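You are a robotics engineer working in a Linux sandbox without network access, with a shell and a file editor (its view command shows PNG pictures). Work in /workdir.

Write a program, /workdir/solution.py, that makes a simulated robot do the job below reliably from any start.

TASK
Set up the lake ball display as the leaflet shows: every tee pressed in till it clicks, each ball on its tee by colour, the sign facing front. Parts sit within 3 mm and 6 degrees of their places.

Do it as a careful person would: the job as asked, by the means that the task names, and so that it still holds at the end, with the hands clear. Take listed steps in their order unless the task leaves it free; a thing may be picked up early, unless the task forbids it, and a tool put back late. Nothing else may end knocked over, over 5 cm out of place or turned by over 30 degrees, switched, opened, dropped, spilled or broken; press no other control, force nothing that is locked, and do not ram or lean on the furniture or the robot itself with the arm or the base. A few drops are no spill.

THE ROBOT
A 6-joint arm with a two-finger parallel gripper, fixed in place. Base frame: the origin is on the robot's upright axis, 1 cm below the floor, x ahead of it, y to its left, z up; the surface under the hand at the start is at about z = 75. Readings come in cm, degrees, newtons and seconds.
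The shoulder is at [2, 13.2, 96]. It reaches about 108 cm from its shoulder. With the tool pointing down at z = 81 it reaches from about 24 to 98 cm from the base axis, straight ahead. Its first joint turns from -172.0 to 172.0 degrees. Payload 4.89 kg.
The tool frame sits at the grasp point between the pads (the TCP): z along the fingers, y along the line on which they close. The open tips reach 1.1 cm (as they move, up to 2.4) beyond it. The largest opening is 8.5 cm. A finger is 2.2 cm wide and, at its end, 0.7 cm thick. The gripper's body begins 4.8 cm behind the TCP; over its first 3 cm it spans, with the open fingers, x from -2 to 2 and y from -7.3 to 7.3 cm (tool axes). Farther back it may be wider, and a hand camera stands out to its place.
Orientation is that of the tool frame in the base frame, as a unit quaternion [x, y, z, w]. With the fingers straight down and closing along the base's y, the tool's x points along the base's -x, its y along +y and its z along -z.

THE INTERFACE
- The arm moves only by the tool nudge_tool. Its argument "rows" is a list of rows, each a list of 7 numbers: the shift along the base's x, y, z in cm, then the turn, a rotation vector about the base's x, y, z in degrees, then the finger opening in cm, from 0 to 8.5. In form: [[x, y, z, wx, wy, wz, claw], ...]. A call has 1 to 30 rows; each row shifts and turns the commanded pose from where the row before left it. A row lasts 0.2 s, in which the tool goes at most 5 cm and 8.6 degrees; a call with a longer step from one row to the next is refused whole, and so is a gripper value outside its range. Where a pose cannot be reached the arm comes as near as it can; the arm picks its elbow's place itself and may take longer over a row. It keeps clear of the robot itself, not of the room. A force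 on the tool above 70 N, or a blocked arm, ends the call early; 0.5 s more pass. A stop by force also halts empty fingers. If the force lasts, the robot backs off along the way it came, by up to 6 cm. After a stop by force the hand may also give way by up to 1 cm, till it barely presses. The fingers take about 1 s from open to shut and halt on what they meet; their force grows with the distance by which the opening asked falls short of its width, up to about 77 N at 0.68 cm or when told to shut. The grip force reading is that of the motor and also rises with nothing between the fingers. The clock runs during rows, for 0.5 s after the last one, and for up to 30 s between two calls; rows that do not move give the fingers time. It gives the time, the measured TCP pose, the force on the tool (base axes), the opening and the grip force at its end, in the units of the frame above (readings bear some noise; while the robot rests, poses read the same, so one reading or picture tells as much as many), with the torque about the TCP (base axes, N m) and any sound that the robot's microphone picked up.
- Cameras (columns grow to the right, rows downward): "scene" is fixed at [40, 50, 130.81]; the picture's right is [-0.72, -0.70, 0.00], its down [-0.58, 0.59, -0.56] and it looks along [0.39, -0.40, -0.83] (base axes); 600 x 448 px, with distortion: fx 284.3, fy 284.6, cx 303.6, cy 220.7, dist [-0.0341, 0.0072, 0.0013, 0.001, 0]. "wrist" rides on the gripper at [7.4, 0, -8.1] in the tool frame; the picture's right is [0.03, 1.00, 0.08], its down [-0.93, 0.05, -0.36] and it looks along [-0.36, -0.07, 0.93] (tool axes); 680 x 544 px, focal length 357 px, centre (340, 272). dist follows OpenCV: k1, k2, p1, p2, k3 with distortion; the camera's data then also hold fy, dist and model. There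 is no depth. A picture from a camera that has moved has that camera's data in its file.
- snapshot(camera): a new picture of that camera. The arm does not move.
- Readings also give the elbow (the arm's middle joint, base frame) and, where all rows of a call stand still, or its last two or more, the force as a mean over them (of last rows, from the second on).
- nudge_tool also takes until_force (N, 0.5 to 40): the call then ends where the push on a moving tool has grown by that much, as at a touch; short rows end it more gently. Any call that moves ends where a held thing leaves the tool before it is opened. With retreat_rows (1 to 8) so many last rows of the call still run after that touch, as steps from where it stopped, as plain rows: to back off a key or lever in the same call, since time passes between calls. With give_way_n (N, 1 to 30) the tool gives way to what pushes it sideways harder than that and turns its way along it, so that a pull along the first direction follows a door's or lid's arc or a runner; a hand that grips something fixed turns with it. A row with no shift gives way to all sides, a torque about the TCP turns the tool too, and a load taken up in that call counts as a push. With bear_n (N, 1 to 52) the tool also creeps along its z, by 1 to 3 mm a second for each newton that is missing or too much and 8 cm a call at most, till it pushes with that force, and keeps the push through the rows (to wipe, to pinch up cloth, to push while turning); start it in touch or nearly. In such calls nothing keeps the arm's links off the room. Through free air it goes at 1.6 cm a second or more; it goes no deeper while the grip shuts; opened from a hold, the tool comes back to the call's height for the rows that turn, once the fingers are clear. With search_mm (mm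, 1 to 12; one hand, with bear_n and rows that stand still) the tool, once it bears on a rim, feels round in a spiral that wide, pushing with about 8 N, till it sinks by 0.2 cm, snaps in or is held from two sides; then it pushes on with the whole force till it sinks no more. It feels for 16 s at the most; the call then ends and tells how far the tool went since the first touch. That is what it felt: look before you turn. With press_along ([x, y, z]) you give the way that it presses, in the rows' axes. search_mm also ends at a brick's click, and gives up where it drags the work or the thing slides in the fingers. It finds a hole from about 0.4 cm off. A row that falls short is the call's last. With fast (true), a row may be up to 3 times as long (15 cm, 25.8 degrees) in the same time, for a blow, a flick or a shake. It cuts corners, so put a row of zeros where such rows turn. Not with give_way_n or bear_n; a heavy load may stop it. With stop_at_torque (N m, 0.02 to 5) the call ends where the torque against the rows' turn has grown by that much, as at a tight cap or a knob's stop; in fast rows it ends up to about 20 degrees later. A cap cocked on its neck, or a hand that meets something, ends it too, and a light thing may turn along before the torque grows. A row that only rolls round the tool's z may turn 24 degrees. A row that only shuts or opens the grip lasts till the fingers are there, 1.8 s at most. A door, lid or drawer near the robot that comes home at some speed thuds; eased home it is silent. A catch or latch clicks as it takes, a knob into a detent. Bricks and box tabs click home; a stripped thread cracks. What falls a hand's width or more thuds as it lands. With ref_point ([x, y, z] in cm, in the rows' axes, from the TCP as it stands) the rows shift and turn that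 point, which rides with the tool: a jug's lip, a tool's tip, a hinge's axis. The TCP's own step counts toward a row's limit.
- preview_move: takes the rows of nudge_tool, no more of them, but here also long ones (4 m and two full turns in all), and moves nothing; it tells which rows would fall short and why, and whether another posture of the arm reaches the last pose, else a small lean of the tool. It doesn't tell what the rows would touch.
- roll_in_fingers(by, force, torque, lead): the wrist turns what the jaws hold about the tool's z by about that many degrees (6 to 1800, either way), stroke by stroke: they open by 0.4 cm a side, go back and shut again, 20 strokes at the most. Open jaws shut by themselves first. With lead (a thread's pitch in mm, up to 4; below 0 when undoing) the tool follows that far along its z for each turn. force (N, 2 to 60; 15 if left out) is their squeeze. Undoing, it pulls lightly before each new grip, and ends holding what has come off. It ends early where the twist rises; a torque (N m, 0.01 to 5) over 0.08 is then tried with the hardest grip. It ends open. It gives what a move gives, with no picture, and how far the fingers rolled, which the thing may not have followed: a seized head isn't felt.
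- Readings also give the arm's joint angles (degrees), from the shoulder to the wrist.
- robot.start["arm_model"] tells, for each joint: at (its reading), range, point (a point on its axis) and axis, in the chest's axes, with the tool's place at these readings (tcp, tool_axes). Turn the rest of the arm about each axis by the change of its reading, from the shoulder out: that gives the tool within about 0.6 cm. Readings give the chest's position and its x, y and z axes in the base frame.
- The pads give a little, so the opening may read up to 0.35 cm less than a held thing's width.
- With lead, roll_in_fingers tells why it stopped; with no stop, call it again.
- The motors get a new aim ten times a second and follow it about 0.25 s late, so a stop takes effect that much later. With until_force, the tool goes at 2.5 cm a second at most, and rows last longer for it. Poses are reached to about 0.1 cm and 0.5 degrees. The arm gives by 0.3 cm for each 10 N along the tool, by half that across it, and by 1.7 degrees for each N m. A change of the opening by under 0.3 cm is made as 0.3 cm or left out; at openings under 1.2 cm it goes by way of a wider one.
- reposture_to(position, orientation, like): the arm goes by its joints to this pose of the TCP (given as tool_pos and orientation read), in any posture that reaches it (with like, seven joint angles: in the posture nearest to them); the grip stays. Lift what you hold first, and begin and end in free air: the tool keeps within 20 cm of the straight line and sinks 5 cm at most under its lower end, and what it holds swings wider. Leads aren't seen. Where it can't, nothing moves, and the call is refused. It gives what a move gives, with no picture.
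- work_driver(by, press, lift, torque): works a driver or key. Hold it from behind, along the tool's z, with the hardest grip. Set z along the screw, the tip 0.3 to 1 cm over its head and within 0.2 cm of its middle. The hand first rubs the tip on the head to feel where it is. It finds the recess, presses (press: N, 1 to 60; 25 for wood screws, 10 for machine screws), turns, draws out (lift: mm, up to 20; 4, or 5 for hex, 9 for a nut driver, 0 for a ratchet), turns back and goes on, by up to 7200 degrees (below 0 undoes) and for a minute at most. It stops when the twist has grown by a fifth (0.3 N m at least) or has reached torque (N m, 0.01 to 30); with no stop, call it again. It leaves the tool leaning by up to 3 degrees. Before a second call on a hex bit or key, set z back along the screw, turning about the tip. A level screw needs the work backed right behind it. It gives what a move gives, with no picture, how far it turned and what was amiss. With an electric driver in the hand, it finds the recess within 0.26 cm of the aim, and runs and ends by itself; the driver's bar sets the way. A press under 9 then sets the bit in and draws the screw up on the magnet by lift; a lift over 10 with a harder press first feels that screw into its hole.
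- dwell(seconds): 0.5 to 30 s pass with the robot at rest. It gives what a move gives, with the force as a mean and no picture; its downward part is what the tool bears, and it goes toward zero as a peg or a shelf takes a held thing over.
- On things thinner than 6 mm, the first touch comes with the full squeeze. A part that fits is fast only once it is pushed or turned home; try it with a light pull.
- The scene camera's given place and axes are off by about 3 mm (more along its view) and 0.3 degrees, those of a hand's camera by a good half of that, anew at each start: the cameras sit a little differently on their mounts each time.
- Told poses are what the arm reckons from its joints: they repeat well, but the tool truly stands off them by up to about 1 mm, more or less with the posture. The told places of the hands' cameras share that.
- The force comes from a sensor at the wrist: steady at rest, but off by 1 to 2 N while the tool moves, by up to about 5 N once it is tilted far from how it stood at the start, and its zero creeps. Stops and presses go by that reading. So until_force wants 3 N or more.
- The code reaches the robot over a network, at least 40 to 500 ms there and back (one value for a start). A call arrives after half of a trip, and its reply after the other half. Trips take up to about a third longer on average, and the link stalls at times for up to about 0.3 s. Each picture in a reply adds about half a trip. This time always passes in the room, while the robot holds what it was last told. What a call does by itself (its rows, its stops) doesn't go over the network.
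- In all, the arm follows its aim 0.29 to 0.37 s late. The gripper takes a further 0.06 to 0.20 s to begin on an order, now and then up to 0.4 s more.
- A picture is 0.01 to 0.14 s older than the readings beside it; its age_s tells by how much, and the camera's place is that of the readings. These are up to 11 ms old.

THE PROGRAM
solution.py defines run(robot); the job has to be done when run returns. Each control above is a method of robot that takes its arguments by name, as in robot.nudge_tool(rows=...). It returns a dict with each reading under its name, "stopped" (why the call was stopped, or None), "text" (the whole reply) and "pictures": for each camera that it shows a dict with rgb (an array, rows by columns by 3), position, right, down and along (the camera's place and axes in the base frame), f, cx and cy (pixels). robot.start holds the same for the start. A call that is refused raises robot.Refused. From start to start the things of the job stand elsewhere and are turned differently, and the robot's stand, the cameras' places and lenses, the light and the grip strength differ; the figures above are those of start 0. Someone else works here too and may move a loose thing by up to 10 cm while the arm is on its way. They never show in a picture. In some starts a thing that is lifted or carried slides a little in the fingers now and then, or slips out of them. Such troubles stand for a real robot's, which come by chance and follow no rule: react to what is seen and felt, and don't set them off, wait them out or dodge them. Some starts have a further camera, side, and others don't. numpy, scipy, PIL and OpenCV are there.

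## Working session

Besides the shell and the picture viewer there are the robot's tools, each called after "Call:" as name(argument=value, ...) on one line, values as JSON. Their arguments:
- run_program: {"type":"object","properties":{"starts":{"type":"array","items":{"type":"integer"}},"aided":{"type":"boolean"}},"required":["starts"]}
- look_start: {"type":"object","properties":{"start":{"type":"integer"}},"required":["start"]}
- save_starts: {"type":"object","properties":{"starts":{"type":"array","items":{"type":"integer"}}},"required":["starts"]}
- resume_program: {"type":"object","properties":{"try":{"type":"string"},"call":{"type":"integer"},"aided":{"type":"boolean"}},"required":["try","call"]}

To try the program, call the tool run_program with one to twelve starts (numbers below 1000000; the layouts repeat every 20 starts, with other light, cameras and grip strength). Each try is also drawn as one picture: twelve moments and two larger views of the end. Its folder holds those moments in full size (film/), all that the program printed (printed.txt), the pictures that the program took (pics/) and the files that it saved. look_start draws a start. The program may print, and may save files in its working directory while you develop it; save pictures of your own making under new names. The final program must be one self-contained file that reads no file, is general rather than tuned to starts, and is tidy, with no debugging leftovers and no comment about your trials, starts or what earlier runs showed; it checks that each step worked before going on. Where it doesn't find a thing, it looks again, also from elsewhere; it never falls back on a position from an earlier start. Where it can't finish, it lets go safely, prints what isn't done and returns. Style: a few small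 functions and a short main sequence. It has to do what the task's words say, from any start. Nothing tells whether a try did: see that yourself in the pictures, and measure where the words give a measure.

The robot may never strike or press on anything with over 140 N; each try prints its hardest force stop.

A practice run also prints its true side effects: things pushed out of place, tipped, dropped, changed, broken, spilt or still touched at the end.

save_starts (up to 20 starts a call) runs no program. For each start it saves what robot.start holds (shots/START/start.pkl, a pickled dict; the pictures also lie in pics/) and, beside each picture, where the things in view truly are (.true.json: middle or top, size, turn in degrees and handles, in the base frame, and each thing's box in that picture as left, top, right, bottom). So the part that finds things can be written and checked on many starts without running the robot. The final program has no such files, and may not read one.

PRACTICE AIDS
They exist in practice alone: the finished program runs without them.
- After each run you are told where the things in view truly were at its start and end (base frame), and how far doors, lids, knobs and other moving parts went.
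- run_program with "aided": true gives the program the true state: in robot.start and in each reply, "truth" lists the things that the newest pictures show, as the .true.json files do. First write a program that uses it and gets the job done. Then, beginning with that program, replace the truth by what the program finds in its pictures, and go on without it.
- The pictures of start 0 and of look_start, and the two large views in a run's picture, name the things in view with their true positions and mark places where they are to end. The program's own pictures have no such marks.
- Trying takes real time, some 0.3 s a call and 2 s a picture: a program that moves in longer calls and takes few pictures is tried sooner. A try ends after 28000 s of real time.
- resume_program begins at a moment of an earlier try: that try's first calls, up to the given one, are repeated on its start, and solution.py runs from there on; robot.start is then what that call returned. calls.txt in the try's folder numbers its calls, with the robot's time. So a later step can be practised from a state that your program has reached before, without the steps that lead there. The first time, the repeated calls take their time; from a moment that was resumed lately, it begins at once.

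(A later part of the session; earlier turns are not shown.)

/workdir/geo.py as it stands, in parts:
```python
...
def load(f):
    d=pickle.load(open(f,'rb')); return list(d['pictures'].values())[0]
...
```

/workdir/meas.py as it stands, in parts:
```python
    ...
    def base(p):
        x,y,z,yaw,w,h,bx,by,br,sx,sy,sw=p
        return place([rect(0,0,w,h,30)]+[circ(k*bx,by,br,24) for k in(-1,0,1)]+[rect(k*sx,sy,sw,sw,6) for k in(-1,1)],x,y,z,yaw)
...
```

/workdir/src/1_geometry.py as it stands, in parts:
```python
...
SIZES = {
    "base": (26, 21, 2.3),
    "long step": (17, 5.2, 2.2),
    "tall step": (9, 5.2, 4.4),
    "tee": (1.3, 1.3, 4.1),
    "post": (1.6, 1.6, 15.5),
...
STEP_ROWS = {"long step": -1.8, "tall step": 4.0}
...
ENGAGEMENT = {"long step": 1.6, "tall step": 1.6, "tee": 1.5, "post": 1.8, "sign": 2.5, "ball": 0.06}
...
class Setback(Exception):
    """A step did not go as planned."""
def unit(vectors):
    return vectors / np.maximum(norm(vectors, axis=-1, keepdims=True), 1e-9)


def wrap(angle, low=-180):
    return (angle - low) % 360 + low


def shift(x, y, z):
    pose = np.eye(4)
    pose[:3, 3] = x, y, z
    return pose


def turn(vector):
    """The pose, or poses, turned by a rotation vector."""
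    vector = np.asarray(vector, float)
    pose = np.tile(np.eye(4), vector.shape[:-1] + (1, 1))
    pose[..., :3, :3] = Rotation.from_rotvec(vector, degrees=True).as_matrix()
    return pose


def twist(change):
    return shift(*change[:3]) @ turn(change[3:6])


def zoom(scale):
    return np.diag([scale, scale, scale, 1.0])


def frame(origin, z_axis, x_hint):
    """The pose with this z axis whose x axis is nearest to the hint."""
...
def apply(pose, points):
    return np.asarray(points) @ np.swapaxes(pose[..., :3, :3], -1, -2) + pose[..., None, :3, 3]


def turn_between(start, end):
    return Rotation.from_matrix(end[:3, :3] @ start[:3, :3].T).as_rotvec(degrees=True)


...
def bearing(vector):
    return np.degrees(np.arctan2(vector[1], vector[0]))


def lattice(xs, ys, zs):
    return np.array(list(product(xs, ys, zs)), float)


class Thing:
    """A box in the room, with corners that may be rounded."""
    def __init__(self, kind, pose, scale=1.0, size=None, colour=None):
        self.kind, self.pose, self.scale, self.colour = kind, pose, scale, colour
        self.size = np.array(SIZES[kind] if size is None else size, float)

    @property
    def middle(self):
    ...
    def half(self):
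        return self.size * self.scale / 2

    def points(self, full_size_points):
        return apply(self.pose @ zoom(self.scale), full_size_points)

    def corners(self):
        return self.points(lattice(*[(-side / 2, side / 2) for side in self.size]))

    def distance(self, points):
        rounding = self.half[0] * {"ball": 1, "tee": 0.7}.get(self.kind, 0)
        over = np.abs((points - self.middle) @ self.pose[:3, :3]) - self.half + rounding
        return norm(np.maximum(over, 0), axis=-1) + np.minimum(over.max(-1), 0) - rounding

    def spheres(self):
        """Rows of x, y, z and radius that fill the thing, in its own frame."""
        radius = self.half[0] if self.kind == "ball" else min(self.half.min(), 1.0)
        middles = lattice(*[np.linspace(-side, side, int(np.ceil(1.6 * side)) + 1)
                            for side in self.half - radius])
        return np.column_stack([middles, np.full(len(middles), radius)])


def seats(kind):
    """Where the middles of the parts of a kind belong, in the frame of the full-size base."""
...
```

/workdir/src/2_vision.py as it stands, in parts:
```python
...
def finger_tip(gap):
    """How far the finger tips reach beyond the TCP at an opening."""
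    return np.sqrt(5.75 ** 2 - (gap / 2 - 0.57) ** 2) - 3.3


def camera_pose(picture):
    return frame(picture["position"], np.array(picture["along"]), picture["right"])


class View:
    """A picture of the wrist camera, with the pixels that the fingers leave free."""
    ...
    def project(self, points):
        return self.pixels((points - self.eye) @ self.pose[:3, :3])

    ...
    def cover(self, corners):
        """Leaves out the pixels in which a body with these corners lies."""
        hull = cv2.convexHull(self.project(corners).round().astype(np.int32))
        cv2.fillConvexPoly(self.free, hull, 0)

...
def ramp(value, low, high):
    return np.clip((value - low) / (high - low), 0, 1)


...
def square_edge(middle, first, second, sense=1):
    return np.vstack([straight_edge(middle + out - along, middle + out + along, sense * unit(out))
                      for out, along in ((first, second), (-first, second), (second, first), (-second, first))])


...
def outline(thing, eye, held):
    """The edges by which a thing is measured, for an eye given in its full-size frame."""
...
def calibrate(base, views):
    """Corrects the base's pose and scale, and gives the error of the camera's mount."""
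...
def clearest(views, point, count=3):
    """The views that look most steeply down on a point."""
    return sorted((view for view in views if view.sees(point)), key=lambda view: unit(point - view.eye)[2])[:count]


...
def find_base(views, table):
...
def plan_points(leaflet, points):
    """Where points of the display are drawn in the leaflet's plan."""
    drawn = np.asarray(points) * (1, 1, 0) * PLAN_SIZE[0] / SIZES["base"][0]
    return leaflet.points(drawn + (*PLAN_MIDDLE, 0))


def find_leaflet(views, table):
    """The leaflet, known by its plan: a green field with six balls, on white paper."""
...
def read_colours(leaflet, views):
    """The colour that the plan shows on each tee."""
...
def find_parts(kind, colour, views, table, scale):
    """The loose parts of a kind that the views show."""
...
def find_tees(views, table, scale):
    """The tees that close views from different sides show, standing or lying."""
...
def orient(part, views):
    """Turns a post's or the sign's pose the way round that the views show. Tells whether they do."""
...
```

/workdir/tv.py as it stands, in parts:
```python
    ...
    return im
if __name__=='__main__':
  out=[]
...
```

```bash
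cd /workdir && cat > src/3_arm.py <<'E'
# ---------------------------------------------------------------- the arm
# A posture is the TCP's x, y and z, the pitch of the wrist and the angles of the last two joints.

SHOULDER = np.array([6, 0, 96])
UPPER_ARM, FOREARM, SIDE_OFFSET, WRIST_LINK, HAND_LENGTH = 42.5, 39.2, 13.4, 10, 24.2
JOINT_RANGES = np.array([(-100, 120), (-50, 100), (14, 155), (-60, 265), (-162, 162), (-168, 168)])
LINK_RADII = np.array([7, 7, 7, 7, 5.5, 5, 5, 5, 5.5, 6.5, 6.5])
FINGERS_DOWN = turn(Y * 180)
WIDE_OPEN, STIFFNESS = 8.5, 27


def solve_arm(postures):
    """For each posture: the tool's pose, the joint angles and points along the arm's links."""
    target, (pitch, bend, roll) = postures[:, :3] - SHOULDER, postures[:, 3:].T
    link = turn(np.outer(pitch, Y))
    hand = link @ turn(np.outer(90 - bend, X)) @ turn(np.outer(-roll, Z)) @ FINGERS_DOWN
    side = SIDE_OFFSET + HAND_LENGTH * hand[:, 1, 2]
    ahead = np.sqrt(np.maximum(norm(target[:, :2], axis=1) ** 2 - side ** 2, 0))
    swing = bearing(target.T) - bearing((ahead, side))
    wrist = np.column_stack([ahead, side, target[:, 2]]) - HAND_LENGTH * hand[:, :3, 2]
    end = (wrist - WRIST_LINK * link[:, :3, 0]) * (1, 0, 1)
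    fold = np.arccos(np.clip((norm(end, axis=1) ** 2 - UPPER_ARM ** 2 - FOREARM ** 2) / (2 * UPPER_ARM * FOREARM), -1, 1))
    fold[np.minimum(ahead, wrist[:, 0]) < 18] = 0
    lift = np.arctan2(end[:, 0], end[:, 2]) - np.arctan2(FOREARM * np.sin(fold), UPPER_ARM + FOREARM * np.cos(fold))
    elbow = UPPER_ARM * (np.outer(np.sin(lift), X) + np.outer(np.cos(lift), Z))
    points = [*np.linspace(0.4 * elbow, elbow, 3) + SIDE_OFFSET * Y, *np.linspace(elbow, end, 6), end + SIDE_OFFSET * Y, wrist]
    turret = shift(*SHOULDER) @ turn(np.outer(swing, Z))
    tools = turret @ hand
    tools[:, :3, 3] = postures[:, :3]
    joints = np.column_stack([swing, np.degrees(lift), np.degrees(fold), np.degrees(lift + fold) - pitch, bend, roll])
    return tools, joints, apply(turret, np.stack(points, axis=1))


def postures_for(tools):
    """The postures that reach the tool poses: first all with the wrist plain, then with it flipped."""
    wrist = tools[:, :3, 3] - HAND_LENGTH * tools[:, :3, 2] - SHOULDER
    swing = bearing(wrist.T) - np.degrees(np.arcsin(np.minimum(SIDE_OFFSET / norm(wrist[:, :2], axis=1), 1)))
    hand = turn(np.outer(-swing, Z)) @ tools @ FINGERS_DOWN
    pitch, roll = bearing((hand[:, 2, 2], hand[:, 0, 2])), -bearing((hand[:, 1, 1], hand[:, 1, 0]))
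    bend = np.degrees(np.arccos(np.clip(-hand[:, 1, 2], -1, 1)))
    return np.vstack([np.column_stack([tools[:, :3, 3], pitch, bend, roll]),
                      np.column_stack([tools[:, :3, 3], wrap(pitch + 180), -bend, wrap(roll + 180)])])


def hand_spheres(gap, mount):
    """Rows of x, y, z and radius that fill the hand and its camera, in the tool frame."""
    inner, tip = gap / 2, finger_tip(gap)
    knuckle, driver = np.array([inner + 2.55, tip - 5.1]), np.array([5.55 + 0.2 * inner, -6.4 - 0.55 * inner])
    finger = [(x, inner + y, tip, 0) for x in (-1.1, 1.1) for y in (0, 0.75)]
    finger += [(x, inner + 0.4, tip - back, 0.4) for x in (-0.7, 0, 0.7) for back in (0.4, 1.3, 2.6)]
    finger += [(0, inner + 0.65, tip - back, 0.75) for back in (1.6, 2.6, 3.6)]
    finger += [(x, inner + 0.75, tip - 4.45, 0.9) for x in (-1.2, 0, 1.2)]
    finger += [(x, *point, 0.9) for x in (-0.7, 0.7) for point in np.linspace(knuckle, driver, 4)]
    finger += [(0, 2, -6.5, 2.5), (-5, 1, -9, 2.3), (-5, 1, -12, 2.3)]
    body = [(0, 0, z, 5) for z in (-11, -15, -19)]
    camera = apply(mount, lattice((-1.1, 1.1), (-1.1, 1.1, 3), [-1.3]))
    return np.vstack([finger, np.array(finger) * (1, -1, 1, 1), body, np.column_stack([camera, np.full(6, 1.9)])])


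def clearances(postures, body, obstacles):
    """For each posture, the room left to each obstacle and to the arm itself; none if out of reach."""
    tools, joints, links = solve_arm(postures)
    middles = apply(tools, body[:, :3])
    points, radii = np.concatenate([middles, links], axis=1), np.append(body[:, 3], LINK_RADII)
    room = [(thing.distance(points) - radii).min(1) for thing in obstacles]
    own = norm(middles[:, :, None] - links[:, None, :-2], axis=-1) - body[:, 3:] - LINK_RADII[:-2]
    reached = ((joints > JOINT_RANGES[:, 0]) & (joints < JOINT_RANGES[:, 1])).all(1)
    return np.column_stack(room + [np.where(reached, own.min((1, 2)), -9)])


def awkwardness(postures, body, obstacles):
    """Grows where a posture is cramped, stretched or near a singular wrist; infinite if impossible."""
    room, joints = clearances(postures, body, obstacles), solve_arm(postures)[1]
    cost = (2 * np.exp(-room.clip(0) / 0.6).sum(1) + 2 * ramp(joints[:, 2], 45, 14)
            + 4 * ramp(abs(abs(joints[:, 4]) - 90), 50, 80) + ramp(abs(joints[:, 5]), 150, 168))
    return np.where((room.min(1) > 0.08) & (abs(joints[:, 4]) > 12), cost, np.inf)


def wrist_work(start, postures):
    return np.abs(postures - start)[:, 3:] @ (0.006, 0.006, 0.003)


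def fill_path(corners):
    """Postures through the corners, at most a row apart."""
    path = [corners[:1]]
    for start, end in zip(corners, corners[1:]):
        tools = solve_arm(np.linspace(start, end, 9))[0]
        turning = 8 * max(norm(turn_between(*pair)) for pair in zip(tools, tools[1:]))
        count = np.ceil(max(norm((end - start)[:3]) / 4, turning / 7, np.abs(end - start)[3:].max() / 8) - 1e-6)
        path.append(np.linspace(start, end, int(count) + 1)[1:])
    return np.vstack(path)


def route(start, goal, body, obstacles):
    """A short and roomy path: up, across and down, drawn in or out on the way if need be."""
    def over(posture, height, pull):
        outward = (posture[:3] - SHOULDER)[:2]
        return np.array([*(posture[:2] + pull * (58 * unit(outward) - outward)), height, *posture[3:]])

    least = np.minimum(clearances(np.array([start, goal]), body, obstacles).min(0) - 0.05, 0.8)
    best, best_cost = None, np.inf
    for pull, rise in product((0, 0.5, 1), (0, 4, 9, 15, 22, 30)):
        height = max(start[2], goal[2]) + rise
        first, last = over(start, height, pull), over(goal, height, pull)
        for middle in ([], [np.append(first[:3], last[3:])], [np.append(last[:3], first[3:])]):
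            path = fill_path(np.array([start, first, *middle, last, goal]))
            if len(path) < best_cost:
                room = clearances(np.vstack([path, (path[1:] + path[:-1]) / 2]), body, obstacles)
                cost = len(path) + ((3 - room.min(1)).clip(0) ** 2).sum()
                if (room > least).all() and cost < best_cost:
                    best, best_cost = path, cost
    if best is None:
        raise Setback("there is no free path")
    return best


def raised(pose, height):
    return shift(0, 0, height) @ pose


class Arm:
    """Moves the robot, and keeps track of the part in its hand (with its pose in the tool frame)."""

    def __init__(self, robot):
        self.robot, self.reading = robot, robot.start
        self.claw, self.held = WIDE_OPEN, None
        self.mount = inv(self.tool) @ camera_pose(robot.start["pictures"]["wrist"])
        self.mount_error = np.eye(4)

    @property
    def tool(self):
        return shift(*self.reading["tool_pos"]) @ turn(Rotation.from_quat(self.reading["orientation"]).as_rotvec(degrees=True))

    @property
    def gap(self):
        return float(np.clip(self.reading["finger_gap"], 0, WIDE_OPEN))

    @property
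    def posture(self):
        _, lift, _, fold, wrist, bend, roll = self.reading["joint angles"]
        return np.array([*self.reading["tool_pos"], lift + fold - wrist, bend, roll])

    def body(self):
        spheres = hand_spheres(self.gap, self.mount)
        return np.vstack([spheres, self.held.spheres()]) if self.held else spheres

    def view(self):
        picture = self.robot.snapshot(camera="wrist")["pictures"]["wrist"]
        view = View(picture, self.mount_error, self.tool, self.gap)
        if self.held:
            view.cover(self.held.moved(self.tool).corners())
        keep_view(self, view, picture)  #dev
        return view

    def follow(self, tools, **options):
        """Passes through the tool poses, a row for each. Tells whether nothing stopped it."""
        aim, rows = self.tool, []
        for tool in tools:
            step = np.append((tool - aim)[:3, 3], turn_between(aim, tool)).round(2)
            aim = shift(*aim[:3, 3]) @ twist(step) @ shift(*-aim[:3, 3]) @ aim
            rows.append([*step.tolist(), round(float(self.claw), 2)])
        for first in range(0, len(rows), 30):
            self.reading = self.robot.nudge_tool(rows=rows[first:first + 30], **options)
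            if self.reading["stopped"]:
                return False
        return True

    def move(self, goal, step=3.0, **options):
        """Goes straight to a tool pose."""
        start = self.tool
        way, turning = (goal - start)[:3, 3], turn_between(start, goal)
        shares = np.linspace(0, 1, int(max(norm(way) / step, norm(turning) / 5)) + 2)[1:]
        tools = turn(np.outer(shares, turning)) @ start
        tools[:, :3, 3] = start[:3, 3] + np.outer(shares, way)
        return self.follow(tools, **options)

    def travel(self, goal, obstacles):
        """Goes to a posture by a free path."""
        for _ in range(3):
            path = route(self.posture, goal, self.body(), obstacles)
            if not self.follow(solve_arm(path)[0][1:]):
                raise Setback("the arm was stopped on its way")
            if (np.abs(self.posture - goal) < (0.5, 0.5, 0.5, 4, 4, 4)).all():
                return
            note("travel missed", self.posture - goal)  #dev
        raise Setback("the arm did not get there")

    def reach_any(self, tools, obstacles):
        """Travels to the handiest of some tool poses and gives its index."""
        postures = postures_for(tools)
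        costs = awkwardness(postures, self.body() + (0, 0, 0, 1), obstacles) + wrist_work(self.posture, postures)
        if costs.min() == np.inf:
            raise Setback("the place is out of reach")
        self.travel(postures[costs.argmin()], obstacles)
        return costs.argmin() % len(tools)

    def set_claw(self, opening):
        self.claw = np.clip(opening, 0, WIDE_OPEN)
        self.follow([self.tool] * 2)

    def press(self, force, **options):
        """Presses straight down, then eases off. Tells whether something clicked."""
        self.follow([self.tool] * 8, bear_n=force, press_along=[0, 0, -1], **options)
        clicked = "click" in self.reading["text"].lower()
        self.follow([raised(self.tool, max(self.reading["wrist_force"][2] - 2, 0) / STIFFNESS)])
        return clicked

E
python - <<'E'
s=open('/workdir/src/1_geometry.py').read()
s=s.replace('''        """Rows of x, y, z and radius that fill the thing, in its own frame."""''','''        """Rows of x, y, z and radius that fill the thing."""''')
s=s.replace("return np.column_stack([middles, np.full(len(middles), radius)])","return np.column_stack([apply(self.pose, middles), np.full(len(middles), radius)])")
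s=s.replace('''    def points(self, full_size_points):''','''    def posed(self, pose):
        return Thing(self.kind, pose, self.scale, self.size, self.colour)

    def moved(self, change):
        return self.posed(change @ self.pose)

    def points(self, full_size_points):''')
open('/workdir/src/1_geometry.py','w').write(s)
E
cat > src/9_dev.py <<'E'


# ---------------------------------------------------------------- development only
import pickle, time, traceback
np.set_printoptions(suppress=True, precision=2, linewidth=220)
DEV = dict(calls=0, views={}, fits=[], truth=[])


def note(*words):
    print("[%d]" % DEV["calls"], *[round(float(w), 2) if isinstance(w, (float, np.floating)) else w for w in words])


def keep_view(arm, view, picture):
    view.number = DEV["calls"]
    DEV["views"][view.number] = dict(picture={k: v for k, v in picture.items() if k != "rgb"}, error=arm.mount_error,
                                     tool=arm.tool, gap=arm.gap, held=arm.held and dict(vars(arm.held)), truth=DEV["truth"])


_measure = measure


def measure(thing, views, spread, reach, axes=None, held=False):
    pose, quality = _measure(thing, views, spread, reach, axes, held)
    DEV["fits"].append(dict(call=DEV["calls"], thing=dict(vars(thing)), views=[getattr(v, "number", -1) for v in views], spread=spread, reach=reach,
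                            axes=axes, held=held, pose=pose, quality=quality,
                            free=[cv2.imencode(".png", v.free.astype(np.uint8))[1] for v in views]))
    return pose, quality


class Logged:
    def __init__(self, robot):
        self.robot, self.start, self.Refused = robot, robot.start, robot.Refused
        self.log = open("moves.txt", "w")

    def snapshot(self, **options):
        DEV["calls"] += 1
        reply = self.robot.snapshot(**options)
        DEV["truth"] = reply.get("truth", [])
        return reply

    def nudge_tool(self, rows, **options):
        DEV["calls"] += 1
        r = self.robot.nudge_tool(rows=rows, **options)
        known = ("time", "tool_pos", "orientation", "wrist_force", "moment", "finger_gap", "grasp_force", "joint angles", "elbow", "chest", "mean force")
        extra = [line for line in r["text"].splitlines() if not line.startswith(known)]
        print(DEV["calls"], "t", r["time"], "n", len(rows), np.sum(rows, 0)[:3], "claw", rows[-1][6], options or "", "->", r["tool_pos"], "F", r["wrist_force"],
              "M", r["moment"], "gap", r["finger_gap"], r["grasp_force"], *extra, file=self.log, flush=True)
        if any(w in r["text"].lower() for w in ("thud", "left the", "slip", "crack")) or r["stopped"] and "until_force" not in options:
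            note("!!", *extra)
        return r


_run = run


def run(robot):
    began = time.process_time()
    try:
        _run(Logged(robot))
    except Exception:
        print(traceback.format_exc())
    note("cpu", time.process_time() - began)
    pickle.dump(DEV, open("dev.pkl", "wb"))
E
cat > build.py <<'E'
import sys,re
parts=[open('/workdir/src/%s.py'%n).read().rstrip('\n')+'\n' for n in ('1_geometry','2_vision','3_arm','4_job')]
s='\n\n'.join(parts)
if 'final' in sys.argv: s=''.join(l for l in s.splitlines(True) if not l.rstrip().endswith('#dev'))
else: s+=open('/workdir/src/9_dev.py').read()
for a in sys.argv[1:]:
    if a.endswith('.py'): s+='\n'+open(a).read()
open('/workdir/solution.py','w').write(s); compile(s,'solution.py','exec'); print(len(s.splitlines()),'lines')
E
```

```text
(no output)
```

```bash
cd /workdir && cat > src/4_job.py <<'E'
# ---------------------------------------------------------------- looking over the table

# Reach, bearing and tilt of the tool for the pictures that cover the work area.
SURVEY = [(45, 58, 10), (45, 15, 10), (45, -30, 10), (68, -22, 0), (68, 10, 0), (68, 40, 0)]
KIT = [("sign", None), ("long step", None), ("tall step", None), ("ball", "orange"), ("ball", "yellow"),
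       ("ball", "white"), ("post", None), ("tee", None)]


class Bench:
    """What is known about the table and the things on it."""

    def __init__(self):
        self.table = 75.0
        self.base = self.leaflet = None
        self.fixtures, self.loose, self.holders, self.fitted = [], [], [], []

    def seated(self, kind, index):
        return Thing(kind, self.base.pose @ shift(*seats(kind)[index] * self.base.scale), self.base.scale)

    def display(self):
        return [self.seated(*place) for place in self.fitted]

    def obstacles(self, but=None):
        things = [Thing("table", shift(60, 0, self.table - 20), size=(200, 300, 40)),
                  Thing("stand", shift(3, 0, 85), size=(36, 34, 40)), self.base]
        things += self.fixtures + self.display() + self.loose + self.holders
        return [thing for thing in things if thing and thing is not but]

    def unhidden(self, view, but=None):
        """The view without the pixels that the fitted parts take up."""
        for place in self.fitted:
            if place != but:
                view.cover(self.seated(*place).corners())
        return view


def overview(arm, bench, swerve=0):
    arm.set_claw(WIDE_OPEN) if not arm.held else None
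    views = []
    for reach, angle, tilt in SURVEY:
        tool = shift(*SHOULDER) @ turn(Z * (angle + swerve)) @ shift(reach, 0, 24) @ turn(Y * tilt) @ FINGERS_DOWN
        arm.travel(postures_for(tool[None])[0], bench.obstacles())
        views.append(arm.view())
    return views


def look_around(arm, bench, point, distance, count, lean=38):
    """Views of a point from different sides."""
    sides, views = np.arange(0, 360, 15), []
    for _ in range(count):
        cameras = shift(*point) @ turn(np.outer(sides, Z)) @ turn(Y * (180 + lean)) @ turn(Z * 90) @ shift(0, 0, -distance)
        side = sides[arm.reach_any(cameras @ inv(arm.mount), bench.obstacles())]
        sides = sides[abs(wrap(sides - side)) >= 90]
        views.append(arm.view())
    return views


def keep_out(leaflet):
    """The leaflet, and the room's sides behind it and beyond the table's end."""
    level = shift(*leaflet.middle) @ turn(Z * bearing(leaflet.pose[:3, 0]))
    return [leaflet, Thing("prop", leaflet.pose @ shift(0, 0, -4), size=(44, 32, 10)),
            Thing("wall", level @ shift(0, 40, 0), size=(300, 40, 200)),
            Thing("wall", level @ shift(92, 0, 0), size=(40, 300, 200))]


def take_stock(bench, views):
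    """Lists the loose parts that the views show."""
    for view in views:
        view.cover(bench.leaflet.corners())
    bench.loose, bench.holders = [], []
    for kind, colour in KIT:
        for part in find_parts(kind, colour, views, bench.table, bench.base.scale):
            if all(thing.distance(part.middle) > 0.45 for thing in bench.obstacles()):
                bench.loose.append(part)
    note("stock", [sum((p.kind, p.colour) == k for p in bench.loose) for k in KIT])  #dev


def get_bearings(arm, bench):
    """Finds the base, the leaflet and the parts. Gives the balls' colours, tee by tee."""
    views = overview(arm, bench)
    bench.base = find_base(views, bench.table)
    bench.table = bench.base.middle[2] - bench.base.half[2]
    bench.leaflet = find_leaflet(views, bench.table)
    bench.fixtures = keep_out(bench.leaflet)
    close = look_around(arm, bench, bench.base.middle, 29, 3, 45) + look_around(arm, bench, bench.base.middle, 25, 1, 5)
    error = calibrate(bench.base, close + clearest(views, bench.base.middle, 2))
    bench.table = bench.base.middle[2] - bench.base.half[2]
    arm.mount_error = arm.mount_error @ error
    for view in views:
        view.pose = view.pose @ error
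    note("base", bench.base.middle, bearing(bench.base.pose[:3, 0]), "size", bench.base.scale * 26, "table", bench.table)  #dev
    take_stock(bench, views[:]) if False else None
    colours = read_colours(bench.leaflet, views)
    take_stock(bench, views)
    return colours


def examine(arm, bench, part):
    """Measures a loose part from close by, or strikes it off the list if it is not there."""
    views = look_around(arm, bench, part.middle, 22, 2)
    bench.loose.remove(part)
    if part.kind == "tee":
        found = [tee for tee in find_tees(views, bench.table, part.scale)
                 if all(thing.distance(tee.middle) > 0 for thing in bench.display())]
        bench.loose = [other for other in bench.loose if all(norm(other.middle - tee.middle) > 2.5 for tee in found)]
    else:
        part.pose, quality = measure(part, views, (1, 1, 0.3, 0, 0, 0 if part.kind == "ball" else 8), 1)
        found = [part] if quality > 0.6 and (part.kind not in ("post", "sign") or orient(part, views)) else []
    for thing in found:
        thing.examined = True
    note("examined", part.kind, len(found), found[0].middle if found else "", [round(float(t.pose[2, 2]), 3) for t in found])  #dev
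    bench.loose += found


def locate(arm, bench, kind, colour):
    for swerve in (0, 7, -7, None):
        while parts := [part for part in bench.loose if (part.kind, part.colour) == (kind, colour)]:
            part = max(parts, key=lambda part: part.examined)
            if part.examined or kind in ("ball", *STEP_ROWS):
                return part
            examine(arm, bench, part)
        if swerve is not None:
            take_stock(bench, overview(arm, bench, swerve))
    raise Setback("it is not to be seen")


# ---------------------------------------------------------------- picking up

# For each kind: the turns about its upright that leave it as it was, and how hard it is pressed home.
SYMMETRY = {"long step": 180, "tall step": 180, "tee": 15, "post": 180, "sign": 360, "ball": 15}
PRESS = {"long step": 35, "tall step": 35, "tee": 52, "post": 25, "sign": 12, "ball": 0}
SPARE_OPENING = 1.5


def grip_width(part):
    return 2 * part.half[2 if part.kind == "sign" else 1]


def grips(part):
    """Tool poses in the part's frame that grip it, each with a cost for being less sure."""
    top, sides = part.half[2], turn(np.outer(np.arange(0, 360, 90 if part.kind == "post" else SYMMETRY[part.kind]), Z))
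    # A hold is the place (x, z) of the middle of the pads' ends, the tool's tilt and a cost.
    if part.kind == "tee":
        holds = [(0, top - 1.1, 0, 0), (0, top - 0.3, 0, 3), (0, top - 0.4, 20, 4)]
        holds += [(1.1, top - 0.3, tilt, 8) for tilt in (35, 45, 55)]
    elif part.kind == "post":
        holds = [(1.0, z, tilt, 0.2 * abs(z) + 0.03 * abs(tilt - 45)) for z in (-1.5, 0, 1.5, 3) for tilt in (30, 45, 60)]
    elif part.kind == "sign":
        sides = turn(np.outer((90, -90), X))
        holds = [(x, 0.1 + 0.5 * abs(np.sin(np.radians(2 * tilt))), tilt, 0.2 * abs(x) + 0.02 * abs(tilt))
                 for x in (-3, -2, -1, 0, 1, 2, 3) for tilt in range(-60, 61, 15)]
    elif part.kind == "ball":
        holds = [(0, 0, tilt, 0.05 * tilt) for tilt in (0, 15, 30)]
    else:
        holds = [(0, top - depth, tilt, 0.05 * tilt + 4 * (0.5 - depth)) for depth in (0.5, 0.1) for tilt in (0, 15, 30)]
    ends = [FINGERS_DOWN @ turn(Z * roll) @ shift(0, 0, 1.1 - finger_tip(grip_width(part))) for roll in (0, 180)]
    poses, costs = zip(*[(side @ shift(x, 0, z) @ turn(Y * tilt) @ end, cost)
                         for side, (x, z, tilt, cost), end in product(sides, holds, ends)])
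    return np.array(poses), np.array(costs)


def alike_poses(thing):
    return thing.pose @ turn(np.outer(np.arange(0, 360, SYMMETRY[thing.kind]), Z))


def jaw_sweep(arm, part):
    """The hand's spheres, both shut on a part and opened around it."""
    return np.vstack([hand_spheres(grip_width(part) + spare, arm.mount) for spare in (0, SPARE_OPENING)])


def best_placing(arm, bench, target, grip, start):
    """The cost of the handiest way to put a gripped part in its place, and the posture for it."""
    postures = postures_for(alike_poses(target) @ grip)
    costs = awkwardness(postures, jaw_sweep(arm, target), bench.obstacles()) + wrist_work(start, postures)
    return costs.min(), postures[costs.argmin()]


def choose_grip(arm, bench, part, target):
    """The grip and posture that suit both the part as it lies and its place."""
    poses, costs = grips(part)
    postures = postures_for(part.pose @ poses)
    costs = (np.tile(costs, 2) + awkwardness(postures, jaw_sweep(arm, part), bench.obstacles(but=part))
             + wrist_work(arm.posture, postures))
    best, best_cost = None, np.inf
    for tried, index in enumerate(np.argsort(costs)):
        if costs[index] + 0.2 * tried >= best_cost:
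            break
        grip = poses[index % len(poses)]
        cost = costs[index] + best_placing(arm, bench, target, grip, postures[index])[0]
        if cost < best_cost:
            best, best_cost = (grip, postures[index]), cost
    if best is None:
        raise Setback("there is no room to grip it")
    note("grip", part.kind, best_cost, best[0][:3, 3], best[0][:3, 2], best[1])  #dev
    return best


def let_go(arm, part):
    arm.set_claw(grip_width(part) + SPARE_OPENING)
    arm.held = None
    arm.move(arm.tool @ shift(0, 0, -6), step=1.5)


def pick(arm, bench, part, target):
    grip, posture = choose_grip(arm, bench, part, target)
    arm.travel(posture + (0, 0, 5, 0, 0, 0), bench.obstacles())
    arm.set_claw(grip_width(part) + SPARE_OPENING)
    pose, quality = measure(part, [arm.view()], (1, 1, 0.02, 0, 0, 8 * (SYMMETRY[part.kind] > 90)), 0.8)
    note("relook", quality, (pose - part.pose)[:3, 3], turn_between(part.pose, pose)[2])  #dev
    if quality < 0.6:
        raise Setback("it is no longer where it was")
    part.pose = pose
    if not arm.move(part.pose @ grip, step=0.4, until_force=6):
        let_go(arm, part)
        raise Setback("the fingers met something")
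    arm.set_claw(grip_width(part) - 0.8)
    note("gap", arm.gap, grip_width(part), arm.reading["wrist_force"])  #dev
    if abs(arm.gap + 0.1 - grip_width(part)) > 0.4:
        let_go(arm, part)
        raise Setback("the grip missed it")
    arm.held = part.moved(inv(arm.tool))
    arm.held.pose[1, 3] = 0
    bench.loose.remove(part)
    arm.move(raised(arm.tool, 5), step=1)


# ---------------------------------------------------------------- fitting

def check_grip(arm):
    if arm.gap < grip_width(arm.held) - 0.5:
        arm.held = None
        raise Setback("it slipped out of the fingers")


def line_up(arm, bench, place):
    """Brings the held part over its place, and gives the tool pose at which it is home."""
    hover = ENGAGEMENT[place[0]] + 1.5
    for _ in range(4):
        check_grip(arm)
        cost, posture = best_placing(arm, bench, bench.seated(*place), inv(arm.held.pose), arm.posture)
        arm.travel(posture + (0, 0, hover, 0, 0, 0), bench.obstacles())
        check_grip(arm)
        view, part = arm.view(), arm.held.moved(arm.tool)
        tilt = {"ball": 0, "tee": 0.1}.get(part.kind, 1)
        pose, quality = measure(part, [view], (0.2, 0.05, 0.1, tilt, 2 * tilt, tilt), 0.6, arm.tool, held=True)
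        note("in hand", quality, (inv(arm.tool) @ pose - arm.held.pose)[:3, 3], turn_between(arm.held.pose, inv(arm.tool) @ pose))  #dev
        if quality > 0.5:
            arm.held.pose = inv(arm.tool) @ pose
        pose, quality = measure(bench.base, [bench.unhidden(view)], (0.5, 0.5, 0.03, 0, 0, 2), 0.8)
        note("base", quality, (pose - bench.base.pose)[:3, 3], turn_between(bench.base.pose, pose)[2])  #dev
        if quality > 0.5:
            bench.base.pose = pose
        goals = alike_poses(bench.seated(*place)) @ inv(arm.held.pose)
        goal = min(goals, key=lambda goal: norm(turn_between(arm.tool, goal)))
        if norm((raised(goal, hover) - arm.tool)[:3, 3]) < 0.4:
            return goal
    raise Setback("it could not be lined up")


def insert(arm, goal):
    part = arm.held
    depth = ENGAGEMENT[part.kind] * part.scale
    arm.move(raised(goal, depth + 0.5), step=0.4, until_force=6)
    arm.move(raised(goal, -0.3), step=0.12, until_force=4)
    note("touch", (arm.tool - goal)[:3, 3], arm.reading["wrist_force"])  #dev
    if (arm.tool - goal)[2, 3] > 0.7 * depth + 0.2:
        arm.press(PRESS[part.kind], search_mm=4)
        note("searched", (arm.tool - goal)[:3, 3], arm.reading["wrist_force"])  #dev
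    if PRESS[part.kind]:
        clicked = arm.press(PRESS[part.kind])
        note("pressed", clicked, (arm.tool - goal)[:3, 3], arm.reading["wrist_force"])  #dev
    let_go(arm, part)


def fit(arm, bench, place, colour):
    part = locate(arm, bench, place[0], colour)
    pick(arm, bench, part, bench.seated(*place))
    insert(arm, line_up(arm, bench, place))
    bench.fitted.append(place)
    target = bench.seated(*place)
    pose, quality = measure(target, [arm.view()], (0.3, 0.3, 0.1, 0, 0, 0), 0.5)
    note("check", place, quality, (pose - target.pose)[:3, 3])  #dev


def run(robot):
    arm, bench = Arm(robot), Bench()
    colours = get_bearings(arm, bench)
    for kind in ("long step", "tall step", "tee", "post", "sign", "ball"):
        for index in range(len(seats(kind))):
            fit(arm, bench, (kind, index), colours[index] if kind == "ball" else None)
    look_around(arm, bench, bench.base.middle + 5 * Z, 35, 3)
E
python - <<'E'
s=open('/workdir/src/1_geometry.py').read()
s=s.replace('''        self.size = np.array(SIZES[kind] if size is None else size, float)
''','''        self.size = np.array(SIZES[kind] if size is None else size, float)
        self.examined = False
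''')
open('/workdir/src/1_geometry.py','w').write(s)
E
python build.py && python - <<'E'
exec(open('/workdir/solution.py').read())
import glob
for f in sorted(glob.glob('/workdir/shots/*/start.pkl'))[:3]:
    d=pickle.load(open(f,'rb'))
    class R: start=d
    a=Arm(R); t,j,l=solve_arm(a.posture[None]); print(j,d['joint angles'],turn_between(t[0],a.tool),l[0,3],d['elbow'],postures_for(t))
    print(a.mount)
rng=np.random.default_rng(0); P=np.column_stack([rng.uniform(50,70,50),rng.uniform(-20,30,50),rng.uniform(80,110,50),rng.uniform(-170,170,(50,3))])
t=solve_arm(P)[0]; Q=postures_for(t); print(np.minimum(abs(Q[:50]-P).max(1),abs(Q[50:]-P).max(1)).max())
E
```

```text
1243 lines
[[ 17.11 -11.19 112.98 101.79  90.    17.1 ]] [17.1, -11.2, 0.0, 113.0, 101.8, 90.0, 17.1] [-0.   -0.   -0.01] [ -1.88  -2.43 137.69] [-2.11, -1.79, 137.71] [[  40.41   24.61  105.48   -0.     90.     17.1 ]
 [  40.41   24.61  105.48 -180.    -90.   -162.9 ]]
[[ 0.03 -0.93 -0.36  7.38]
 [ 1.    0.05 -0.07 -0.03]
 [ 0.08 -0.36  0.93 -8.21]
 [ 0.    0.    0.    1.  ]]
[[ 44.04  -7.08 107.05 100.06  90.    44.1 ]] [44.1, -7.1, 0.0, 107.0, 100.0, 90.0, 44.1] [-0.07 -0.04 -0.06] [  2.23  -3.64 138.18] [1.7, -3.1, 138.19] [[  27.89   39.81  107.21   -0.1    90.     44.1 ]
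 [  27.89   39.81  107.21  179.9   -90.   -135.9 ]]
[[-0.06 -0.88 -0.48  7.56]
 [ 1.   -0.06 -0.01  0.04]
 [-0.03 -0.48  0.88 -8.19]
 [ 0.    0.    0.    1.  ]]
[[-20.22  -3.59 110.72 107.13  90.   -20.2 ]] [-20.2, -3.6, 0.0, 110.7, 107.1, 90.0, -20.2] [-0.   -0.    0.02] [  3.5    0.92 138.42] [3.7, 1.6, 138.39] [[  52.67   -2.91  102.67    0.     90.    -20.2 ]
 [  52.67   -2.91  102.67 -180.    -90.    159.8 ]]
[[ 0.01 -0.87 -0.49  7.51]
 [ 1.    0.01 -0.   -0.62]
 [ 0.01 -0.49  0.87 -8.55]
 [ 0.    0.    0.    1.  ]]
9.187537015897806e-11
```

```bash
cd /workdir && sed -i 's/turn(Y \* (180 + lean)) @ turn(Z \* 90)/turn(Y * (180 + lean)) @ turn(Z * -90)/' src/4_job.py && python build.py
```

```text
1243 lines
```

Call:
run_program(starts=[0], aided=true)

```text
start 0: the program ran to its end; ended at 28 s after 15 calls; force stops 0; side effects: none; picture: runs/009_start0/film.png
truly, at the start (base frame, cm): display base middle [69.7, 15.9, 76.8], turned -115.0 degrees; long step middle [76.9, -13.7, 76.0], turned -141.0 degrees; tall step middle [64.7, -4.4, 77.1], turned 168.0 degrees; sample ball middle [70.6, 51.1, 77.7], turned -64.0 degrees; sample ball middle [79.4, 48.1, 77.7], turned -39.0 degrees; sample ball middle [76.4, 39.3, 77.7], turned -14.0 degrees; sample ball middle [73.5, 45.2, 77.7], turned 11.0 degrees; sample ball middle [82.3, 42.2, 77.7], turned 36.0 degrees; sample ball middle [76.5, 54.0, 77.7], turned 61.0 degrees; sign post middle [55.6, -20.7, 75.7], turned -126.0 degrees; sign post middle [74.8, -32.6, 75.7], turned -63.0 degrees; price sign middle [47.9, -3.4, 76.5], turned 59.0 degrees; castle tee middle [56.2, 51.5, 77.3], turned -63.0 degrees; castle tee middle [55.9, 47.6, 77.3], turned -95.0 degrees; castle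 tee middle [55.6, 43.6, 77.3], turned 147.0 degrees; castle tee middle [60.4, 51.2, 77.3], turned 4.0 degrees
truly, at the end (base frame, cm): display base middle [69.7, 15.9, 76.8], turned -115.0 degrees; long step middle [76.9, -13.7, 76.0], turned -141.0 degrees; tall step middle [64.7, -4.4, 77.1], turned 168.0 degrees; sample ball middle [70.6, 51.1, 77.7], turned -64.0 degrees; sample ball middle [79.4, 48.1, 77.7], turned -39.0 degrees; sample ball middle [76.4, 39.3, 77.7], turned -14.0 degrees; sample ball middle [73.5, 45.2, 77.7], turned 11.0 degrees; sample ball middle [82.3, 42.2, 77.7], turned 36.0 degrees; sample ball middle [76.5, 54.0, 77.7], turned 61.0 degrees; sign post middle [55.6, -20.7, 75.7], turned -126.0 degrees; price sign middle [47.9, -3.4, 76.5], turned 59.0 degrees; castle tee middle [56.2, 51.5, 77.3], turned -63.0 degrees; castle tee middle [55.9, 47.6, 77.3], turned -95.0 degrees; castle tee middle [55.6, 43.6, 77.3], turned 147.0 degrees; castle tee middle [60.4, 51.2, 77.3], turned 4.0 degrees; castle tee middle [62.1, 46.1, 77.3], turned -73.0 degrees
Traceback (most recent call last):
  File "solution.py", line 1239, in run
    _run(Logged(robot))
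    ~~~~^^^^^^^^^^^^^^^
  File "solution.py", line 1176, in run
    colours = get_bearings(arm, bench)
  File "solution.py", line 974, in get_bearings
    close = look_around(arm, bench, bench.base.middle, 29, 3, 45) + look_around(arm, bench, bench.base.middle, 25, 1, 5)
            ~~~~~~~~~~~^^^^^^^^^^^^^^^^^^^^^^^^^^^^^^^^^^^^^^^^^^
  File "solution.py", line 941, in look_around
    side = sides[arm.reach_any(cameras @ inv(arm.mount), bench.obstacles())]
                 ~~~~~~~~~~~~~^^^^^^^^^^^^^^^^^^^^^^^^^^^^^^^^^^^^^^^^^^^^^
  File "solution.py", line 874, in reach_any
    raise Setback("the place is out of reach")
<run_path>.Setback: the place is out of reach

[15] cpu 2.99
```

```bash
cd /workdir && wc -l src/* && cat > dev.py <<'E'
import sys,glob,pickle,time,json
exec(''.join(open('/workdir/src/%s.py'%n).read() for n in ('1_geometry','2_vision','3_arm','4_job')))
np.set_printoptions(suppress=True,precision=2,linewidth=200)
def note(*a): print(*a)
class Run:
    def __init__(s,name):
        s.dir=sorted(glob.glob('/workdir/runs/*'+name))[-1]; s.dev=pickle.load(open(s.dir+'/dev.pkl','rb')); s.numbers=list(s.dev['views']); s.fits=s.dev['fits']
    def picture(s,n): return dict(s.dev['views'][n]['picture'],rgb=cv2.imread('%s/pics/%03d_wrist.png'%(s.dir,n))[...,::-1])
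    def view(s,n,error=None):
        d=s.dev['views'][n]; v=View(s.picture(n),d['error'] if error is None else error,d['tool'],d['gap']); v.number=n; v.truth=d['truth']; v.gap=d['gap']; v.held=d['held'] and thing(d['held']); return v
    def fit_views(s,f):
        vs=[s.view(n) for n in f['views']]
        for v,m in zip(vs,f['free']): v.free=cv2.imdecode(m,0).astype(np.float32)
        return vs
    @property
    def error(s): return s.dev['views'][s.numbers[-1]]['error']
    @property
    def mount(s):
        d=s.dev['views'][s.numbers[0]]; return inv(d['tool'])@camera_pose(d['picture'])
def thing(d): return Thing(d['kind'],d['pose'],d['scale'],d['size'],d['colour'])
def draw(view,things,held=False,k=1,colour=(0,0,255),im=None):
    if im is None:
        im=np.ascontiguousarray((view.rgb*(0.75+0.25*view.free[...,None])).clip(0,255).astype(np.uint8)[...,::-1]); im=cv2.resize(im,None,fx=k,fy=k,interpolation=cv2.INTER_CUBIC)
    for t in things:
        P=t.points(outline(t,apply(inv(t.pose@zoom(t.scale)),[view.eye])[0],held)[:,0])
        if t.kind=='leaflet': P=np.vstack([P,t.points(square_edge(np.zeros(3),X*21,Y*14.85)[:,0]),plan_points(t,seats('ball'))])
        for u in view.project(P): cv2.circle(im,tuple(int(a) for a in ((u+.5)*k).clip(-9999,9999)),1,(255,0,0) if t.kind=='tee' else colour,-1)
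    return im
def label(im,text): cv2.putText(im,text,(5,18),0,0.6,(0,0,255),2); return im
def sheet(ims,cols=3,out='v/a.png',k=1):
    ims=list(ims)
    while len(ims)%cols: ims.append(ims[0]*0)
    im=np.vstack([np.hstack(ims[i:i+cols]) for i in range(0,len(ims),cols)]); cv2.imwrite('/workdir/'+out,cv2.resize(im,None,fx=k,fy=k,interpolation=cv2.INTER_AREA))
if __name__=='__main__':
    r=Run(sys.argv[1]); ims=[]
    for n in map(int,sys.argv[2:]):
        n=r.numbers[n] if n<0 else max(m for m in r.numbers if m<=n)
        v=r.view(n,r.error); im=draw(v,[])
        for f in r.fits:
            if n in f['views']: im=draw(v,[thing(f['thing']).posed(f['pose'])],f['held'],im=im)
        ims.append(label(im,str(n)))
    sheet(ims,min(3,len(ims)) if len(ims)!=4 else 2,k=1 if len(ims)<3 or len(ims)==4 else 0.75)
E
python - <<'E'
from dev import *
r=Run('009_start0'); S=[r.view(n) for n in r.numbers[:6]]
b=Bench(); b.base=find_base(S,75); b.table=b.base.middle[2]-b.base.half[2]; L=find_leaflet(S,b.table); b.fixtures=keep_out(L)
print(b.base.middle,b.table,L.pose, r.view(r.numbers[-1]).tool)
sides=np.arange(0,360,30)
cams=shift(*b.base.middle) @ turn(np.outer(sides, Z)) @ turn(Y * (180 + 45)) @ turn(Z * -90) @ shift(0, 0, -29)
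P=postures_for(cams@inv(r.mount))
print(np.column_stack([np.tile(sides,2),clearances(P,hand_spheres(8.5,r.mount)+(0,0,0,1),b.obstacles()),solve_arm(P)[1]]).round())
E
```

```text
  167 src/1_geometry.py
  514 src/2_vision.py
  207 src/3_arm.py
  291 src/4_job.py
   63 src/9_dev.py
 1242 total[ WARN:0@0.191] global loadsave.cpp:275 findDecoder imread_('/workdir/runs/009_start0/pics/003_wrist.png'): can't open/read file: check file path/integrity
Traceback (most recent call last):
  File "<stdin>", line 2, in <module>
  File "/workdir/dev.py", line 10, in view
    d=s.dev['views'][n]; v=View(s.picture(n),d['error'] if error is None else error,d['tool'],d['gap']); v.number=n; v.truth=d['truth']; v.gap=d['gap']; v.held=d['held'] and thing(d['held']); return v
                                ~~~~~~~~~^^^
  File "/workdir/dev.py", line 8, in picture
    def picture(s,n): return dict(s.dev['views'][n]['picture'],rgb=cv2.imread('%s/pics/%03d_wrist.png'%(s.dir,n))[...,::-1])
                                                                   ~~~~~~~~~~~~~~~~~~~~~~~~~~~~~~~~~~~~~~~~~~~~~~^^^^^^^^^^
TypeError: 'NoneType' object is not subscriptable
```

```bash
cd /workdir && ls runs/009_start0 runs/009_start0/pics; cat runs/009_start0/calls.txt | tr '\n' ';'; cut -c1-230 runs/009_start0/moves.txt; ls runs/008_start103/pics | grep png | tr '\n' ' '; grep snap runs/008_start103/calls.txt | cut -d' ' -f1 | tr '\n' ' '
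```

```text
runs/009_start0:
calls.txt
dev.pkl
film
film.png
moves.txt
pics
printed.txt
solution.py

runs/009_start0/pics:
000_scene.json
000_scene.png
000_wrist.json
000_wrist.png
004_wrist.json
004_wrist.png
006_wrist.json
006_wrist.png
009_wrist.json
009_wrist.png
011_wrist.json
011_wrist.png
014_wrist.json
014_wrist.png
016_wrist.json
016_wrist.png
019_wrist.json
019_wrist.png
1 1.1 s nudge_tool;2 5.2 s nudge_tool;3 5.3 s snapshot;4 8.3 s nudge_tool;5 8.3 s snapshot;6 11.3 s nudge_tool;7 11.3 s snapshot;8 13.9 s nudge_tool;9 13.9 s snapshot;10 17.7 s nudge_tool;11 17.7 s snapshot;12 21.6 s nudge_tool;13 21.8 s snapshot;14 27.4 s nudge_tool;15 27.5 s snapshot;1 t 1.1 n 2 [0. 0. 0.] claw 8.5  -> [40.41, 24.61, 105.48] F [0.0, 0.1, 0.2] M [-0.01, 0.0, 0.0] gap 8.51 0.1 joints allow a turn about the tool's z of: [150.0, -190.0]
2 t 5.2 n 16 [-10.56  13.55  14.52] claw 8.5  -> [29.83, 38.15, 119.96] F [-0.6, -0.4, 0.0] M [0.05, -0.09, 0.01] gap 8.51 0.0 joints allow a turn about the tool's z of: [190.0, -160.0]
4 t 8.3 n 10 [ 19.64 -26.5    0.04] claw 8.5  -> [49.48, 11.59, 120.06] F [-0.5, -0.1, 0.3] M [0.01, -0.08, 0.0] gap 8.51 0.1 joints allow a turn about the tool's z of: [190.0, -160.0]
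6 t 11.3 n 10 [ -4.51 -34.09  -0.06] claw 8.5  -> [44.93, -22.46, 119.98] F [-0.5, 0.9, -0.5] M [-0.11, -0.05, 0.04] gap 8.51 0.0 joints allow a turn about the tool's z of: [190.0, -160.0]
8 t 13.9 n 8 [24.12 -3.01  0.02] claw 8.5  -> [69.07, -25.42, 120.01] F [-0.2, 0.4, 0.9] M [-0.06, -0.04, 0.01] gap 8.51 0.1 joints allow a turn about the tool's z of: [180.0, -160.0]
10 t 17.7 n 14 [ 3.9  37.23 -0.01] claw 8.5  -> [72.95, 11.83, 120.02] F [-0.4, 0.0, 1.1] M [-0.01, -0.06, 0.01] gap 8.51 0.0 joints allow a turn about the tool's z of: [180.0, -160.0]
12 t 21.6 n 14 [-14.86  31.88  -0.02] claw 8.5  -> [58.08, 43.66, 119.97] F [-0.7, 0.0, 0.7] M [-0.02, -0.11, 0.0] gap 8.51 0.0 joints allow a turn about the tool's z of: [180.0, -160.0]
14 t 27.4 n 16 [  1.59 -30.07 -28.12] claw 8.5  -> [59.73, 13.56, 91.85] F [0.2, 0.8, 0.5] M [-0.14, 0.08, 0.0] gap 8.51 0.1 joints allow a turn about the tool's z of: [190.0, -150.0]
000_scene.png 000_wrist.png 003_wrist.png 006_wrist.png 008_wrist.png 011_wrist.png 013_wrist.png 016_wrist.png 019_wrist.png 023_wrist.png 025_wrist.png 028_wrist.png 031_wrist.png 034_wrist.png 037_wrist.png 040_wrist.png 043_wrist.png 045_wrist.png 048_wrist.png 3 5 7 9 11 13 16 19 21 23 26 28 31 33 36 38 40 
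```

```bash
cd /workdir && python - <<'E'
s=open('dev.py').read()
s=s.replace("cv2.imread('%s/pics/%03d_wrist.png'%(s.dir,n))[...,::-1])","cv2.imread(s.files[s.numbers.index(n)+1])[...,::-1])")
s=s.replace("s.fits=s.dev['fits']","s.fits=s.dev['fits']; s.files=sorted(glob.glob(s.dir+'/pics/*wrist.png'),key=lambda f:int(f.split('/')[-1].split('_')[0]))")
open('dev.py','w').write(s)
s=open('src/9_dev.py').read().replace('"mean force")','"mean force", "joints allow")'); open('src/9_dev.py','w').write(s)
E
python - <<'E'
from dev import *
r=Run('009_start0'); S=[r.view(n) for n in r.numbers[:6]]
b=Bench(); b.base=find_base(S,75); b.table=b.base.middle[2]-b.base.half[2]; L=find_leaflet(S,b.table); b.fixtures=keep_out(L)
print(b.base.middle,b.table,L.middle,bearing(L.pose[:3,0]))
sides=np.arange(0,360,30)
cams=shift(*b.base.middle) @ turn(np.outer(sides, Z)) @ turn(Y * (180 + 45)) @ turn(Z * -90) @ shift(0, 0, -29)
P=postures_for(cams@inv(r.mount))
print(np.column_stack([np.tile(sides,2),clearances(P,hand_spheres(8.5,r.mount)+(0,0,0,1),b.obstacles()),solve_arm(P)[1]]).round().astype(int)[:12])
E
```

```text
[69.88 15.81 75.83] 74.73777182295278 [96.48 17.32 88.41] -91.49134530117797
[[   0   14   -7   12    4    4   20   48   -9    3   59   31   66   94 -176]
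 [  30   14   -7   12    7    6   24   52    5   10   57   36   71  103  163]
 [  60   14   -4   12   14   13   32   54    5   16   47   55   88  110  139]
 [  90   14   -2   12   19   18   38   54    4   19   36   78  110  114  111]
 [ 120   14   -1   12   24   23   45   52    4   19   25   99  134  113   78]
 [ 150   14    0   12   28   28   51   48    5   13   16  116  154  103   42]
 [ 180   14    1   12   31   30   53   46    6    1   10  126  160   86    3]
 [ 210   14    1   12   28   27   51   41    7  -11   10  123  148   71  -38]
 [ 240   14    0   12   24   23   44   35    8  -17   16  110  127   66  -76]
 [ 270   14   -1   12   18   17   38   34    7  -16   27   90  106   68 -107]
 [ 300   14   -3   12   13   12   28   36    7  -11   40   67   87   75 -133]
 [ 330   14   -5   12    6    6   22   43    6   -5   51   45   73   84 -155]]
```

```bash
cd /workdir && sed -i 's/Thing("stand", shift(3, 0, 85), size=(36, 34, 40))/Thing("stand", shift(2, 0, 70), size=(38, 34, 26))/' src/4_job.py && python build.py
```

```text
1243 lines
```

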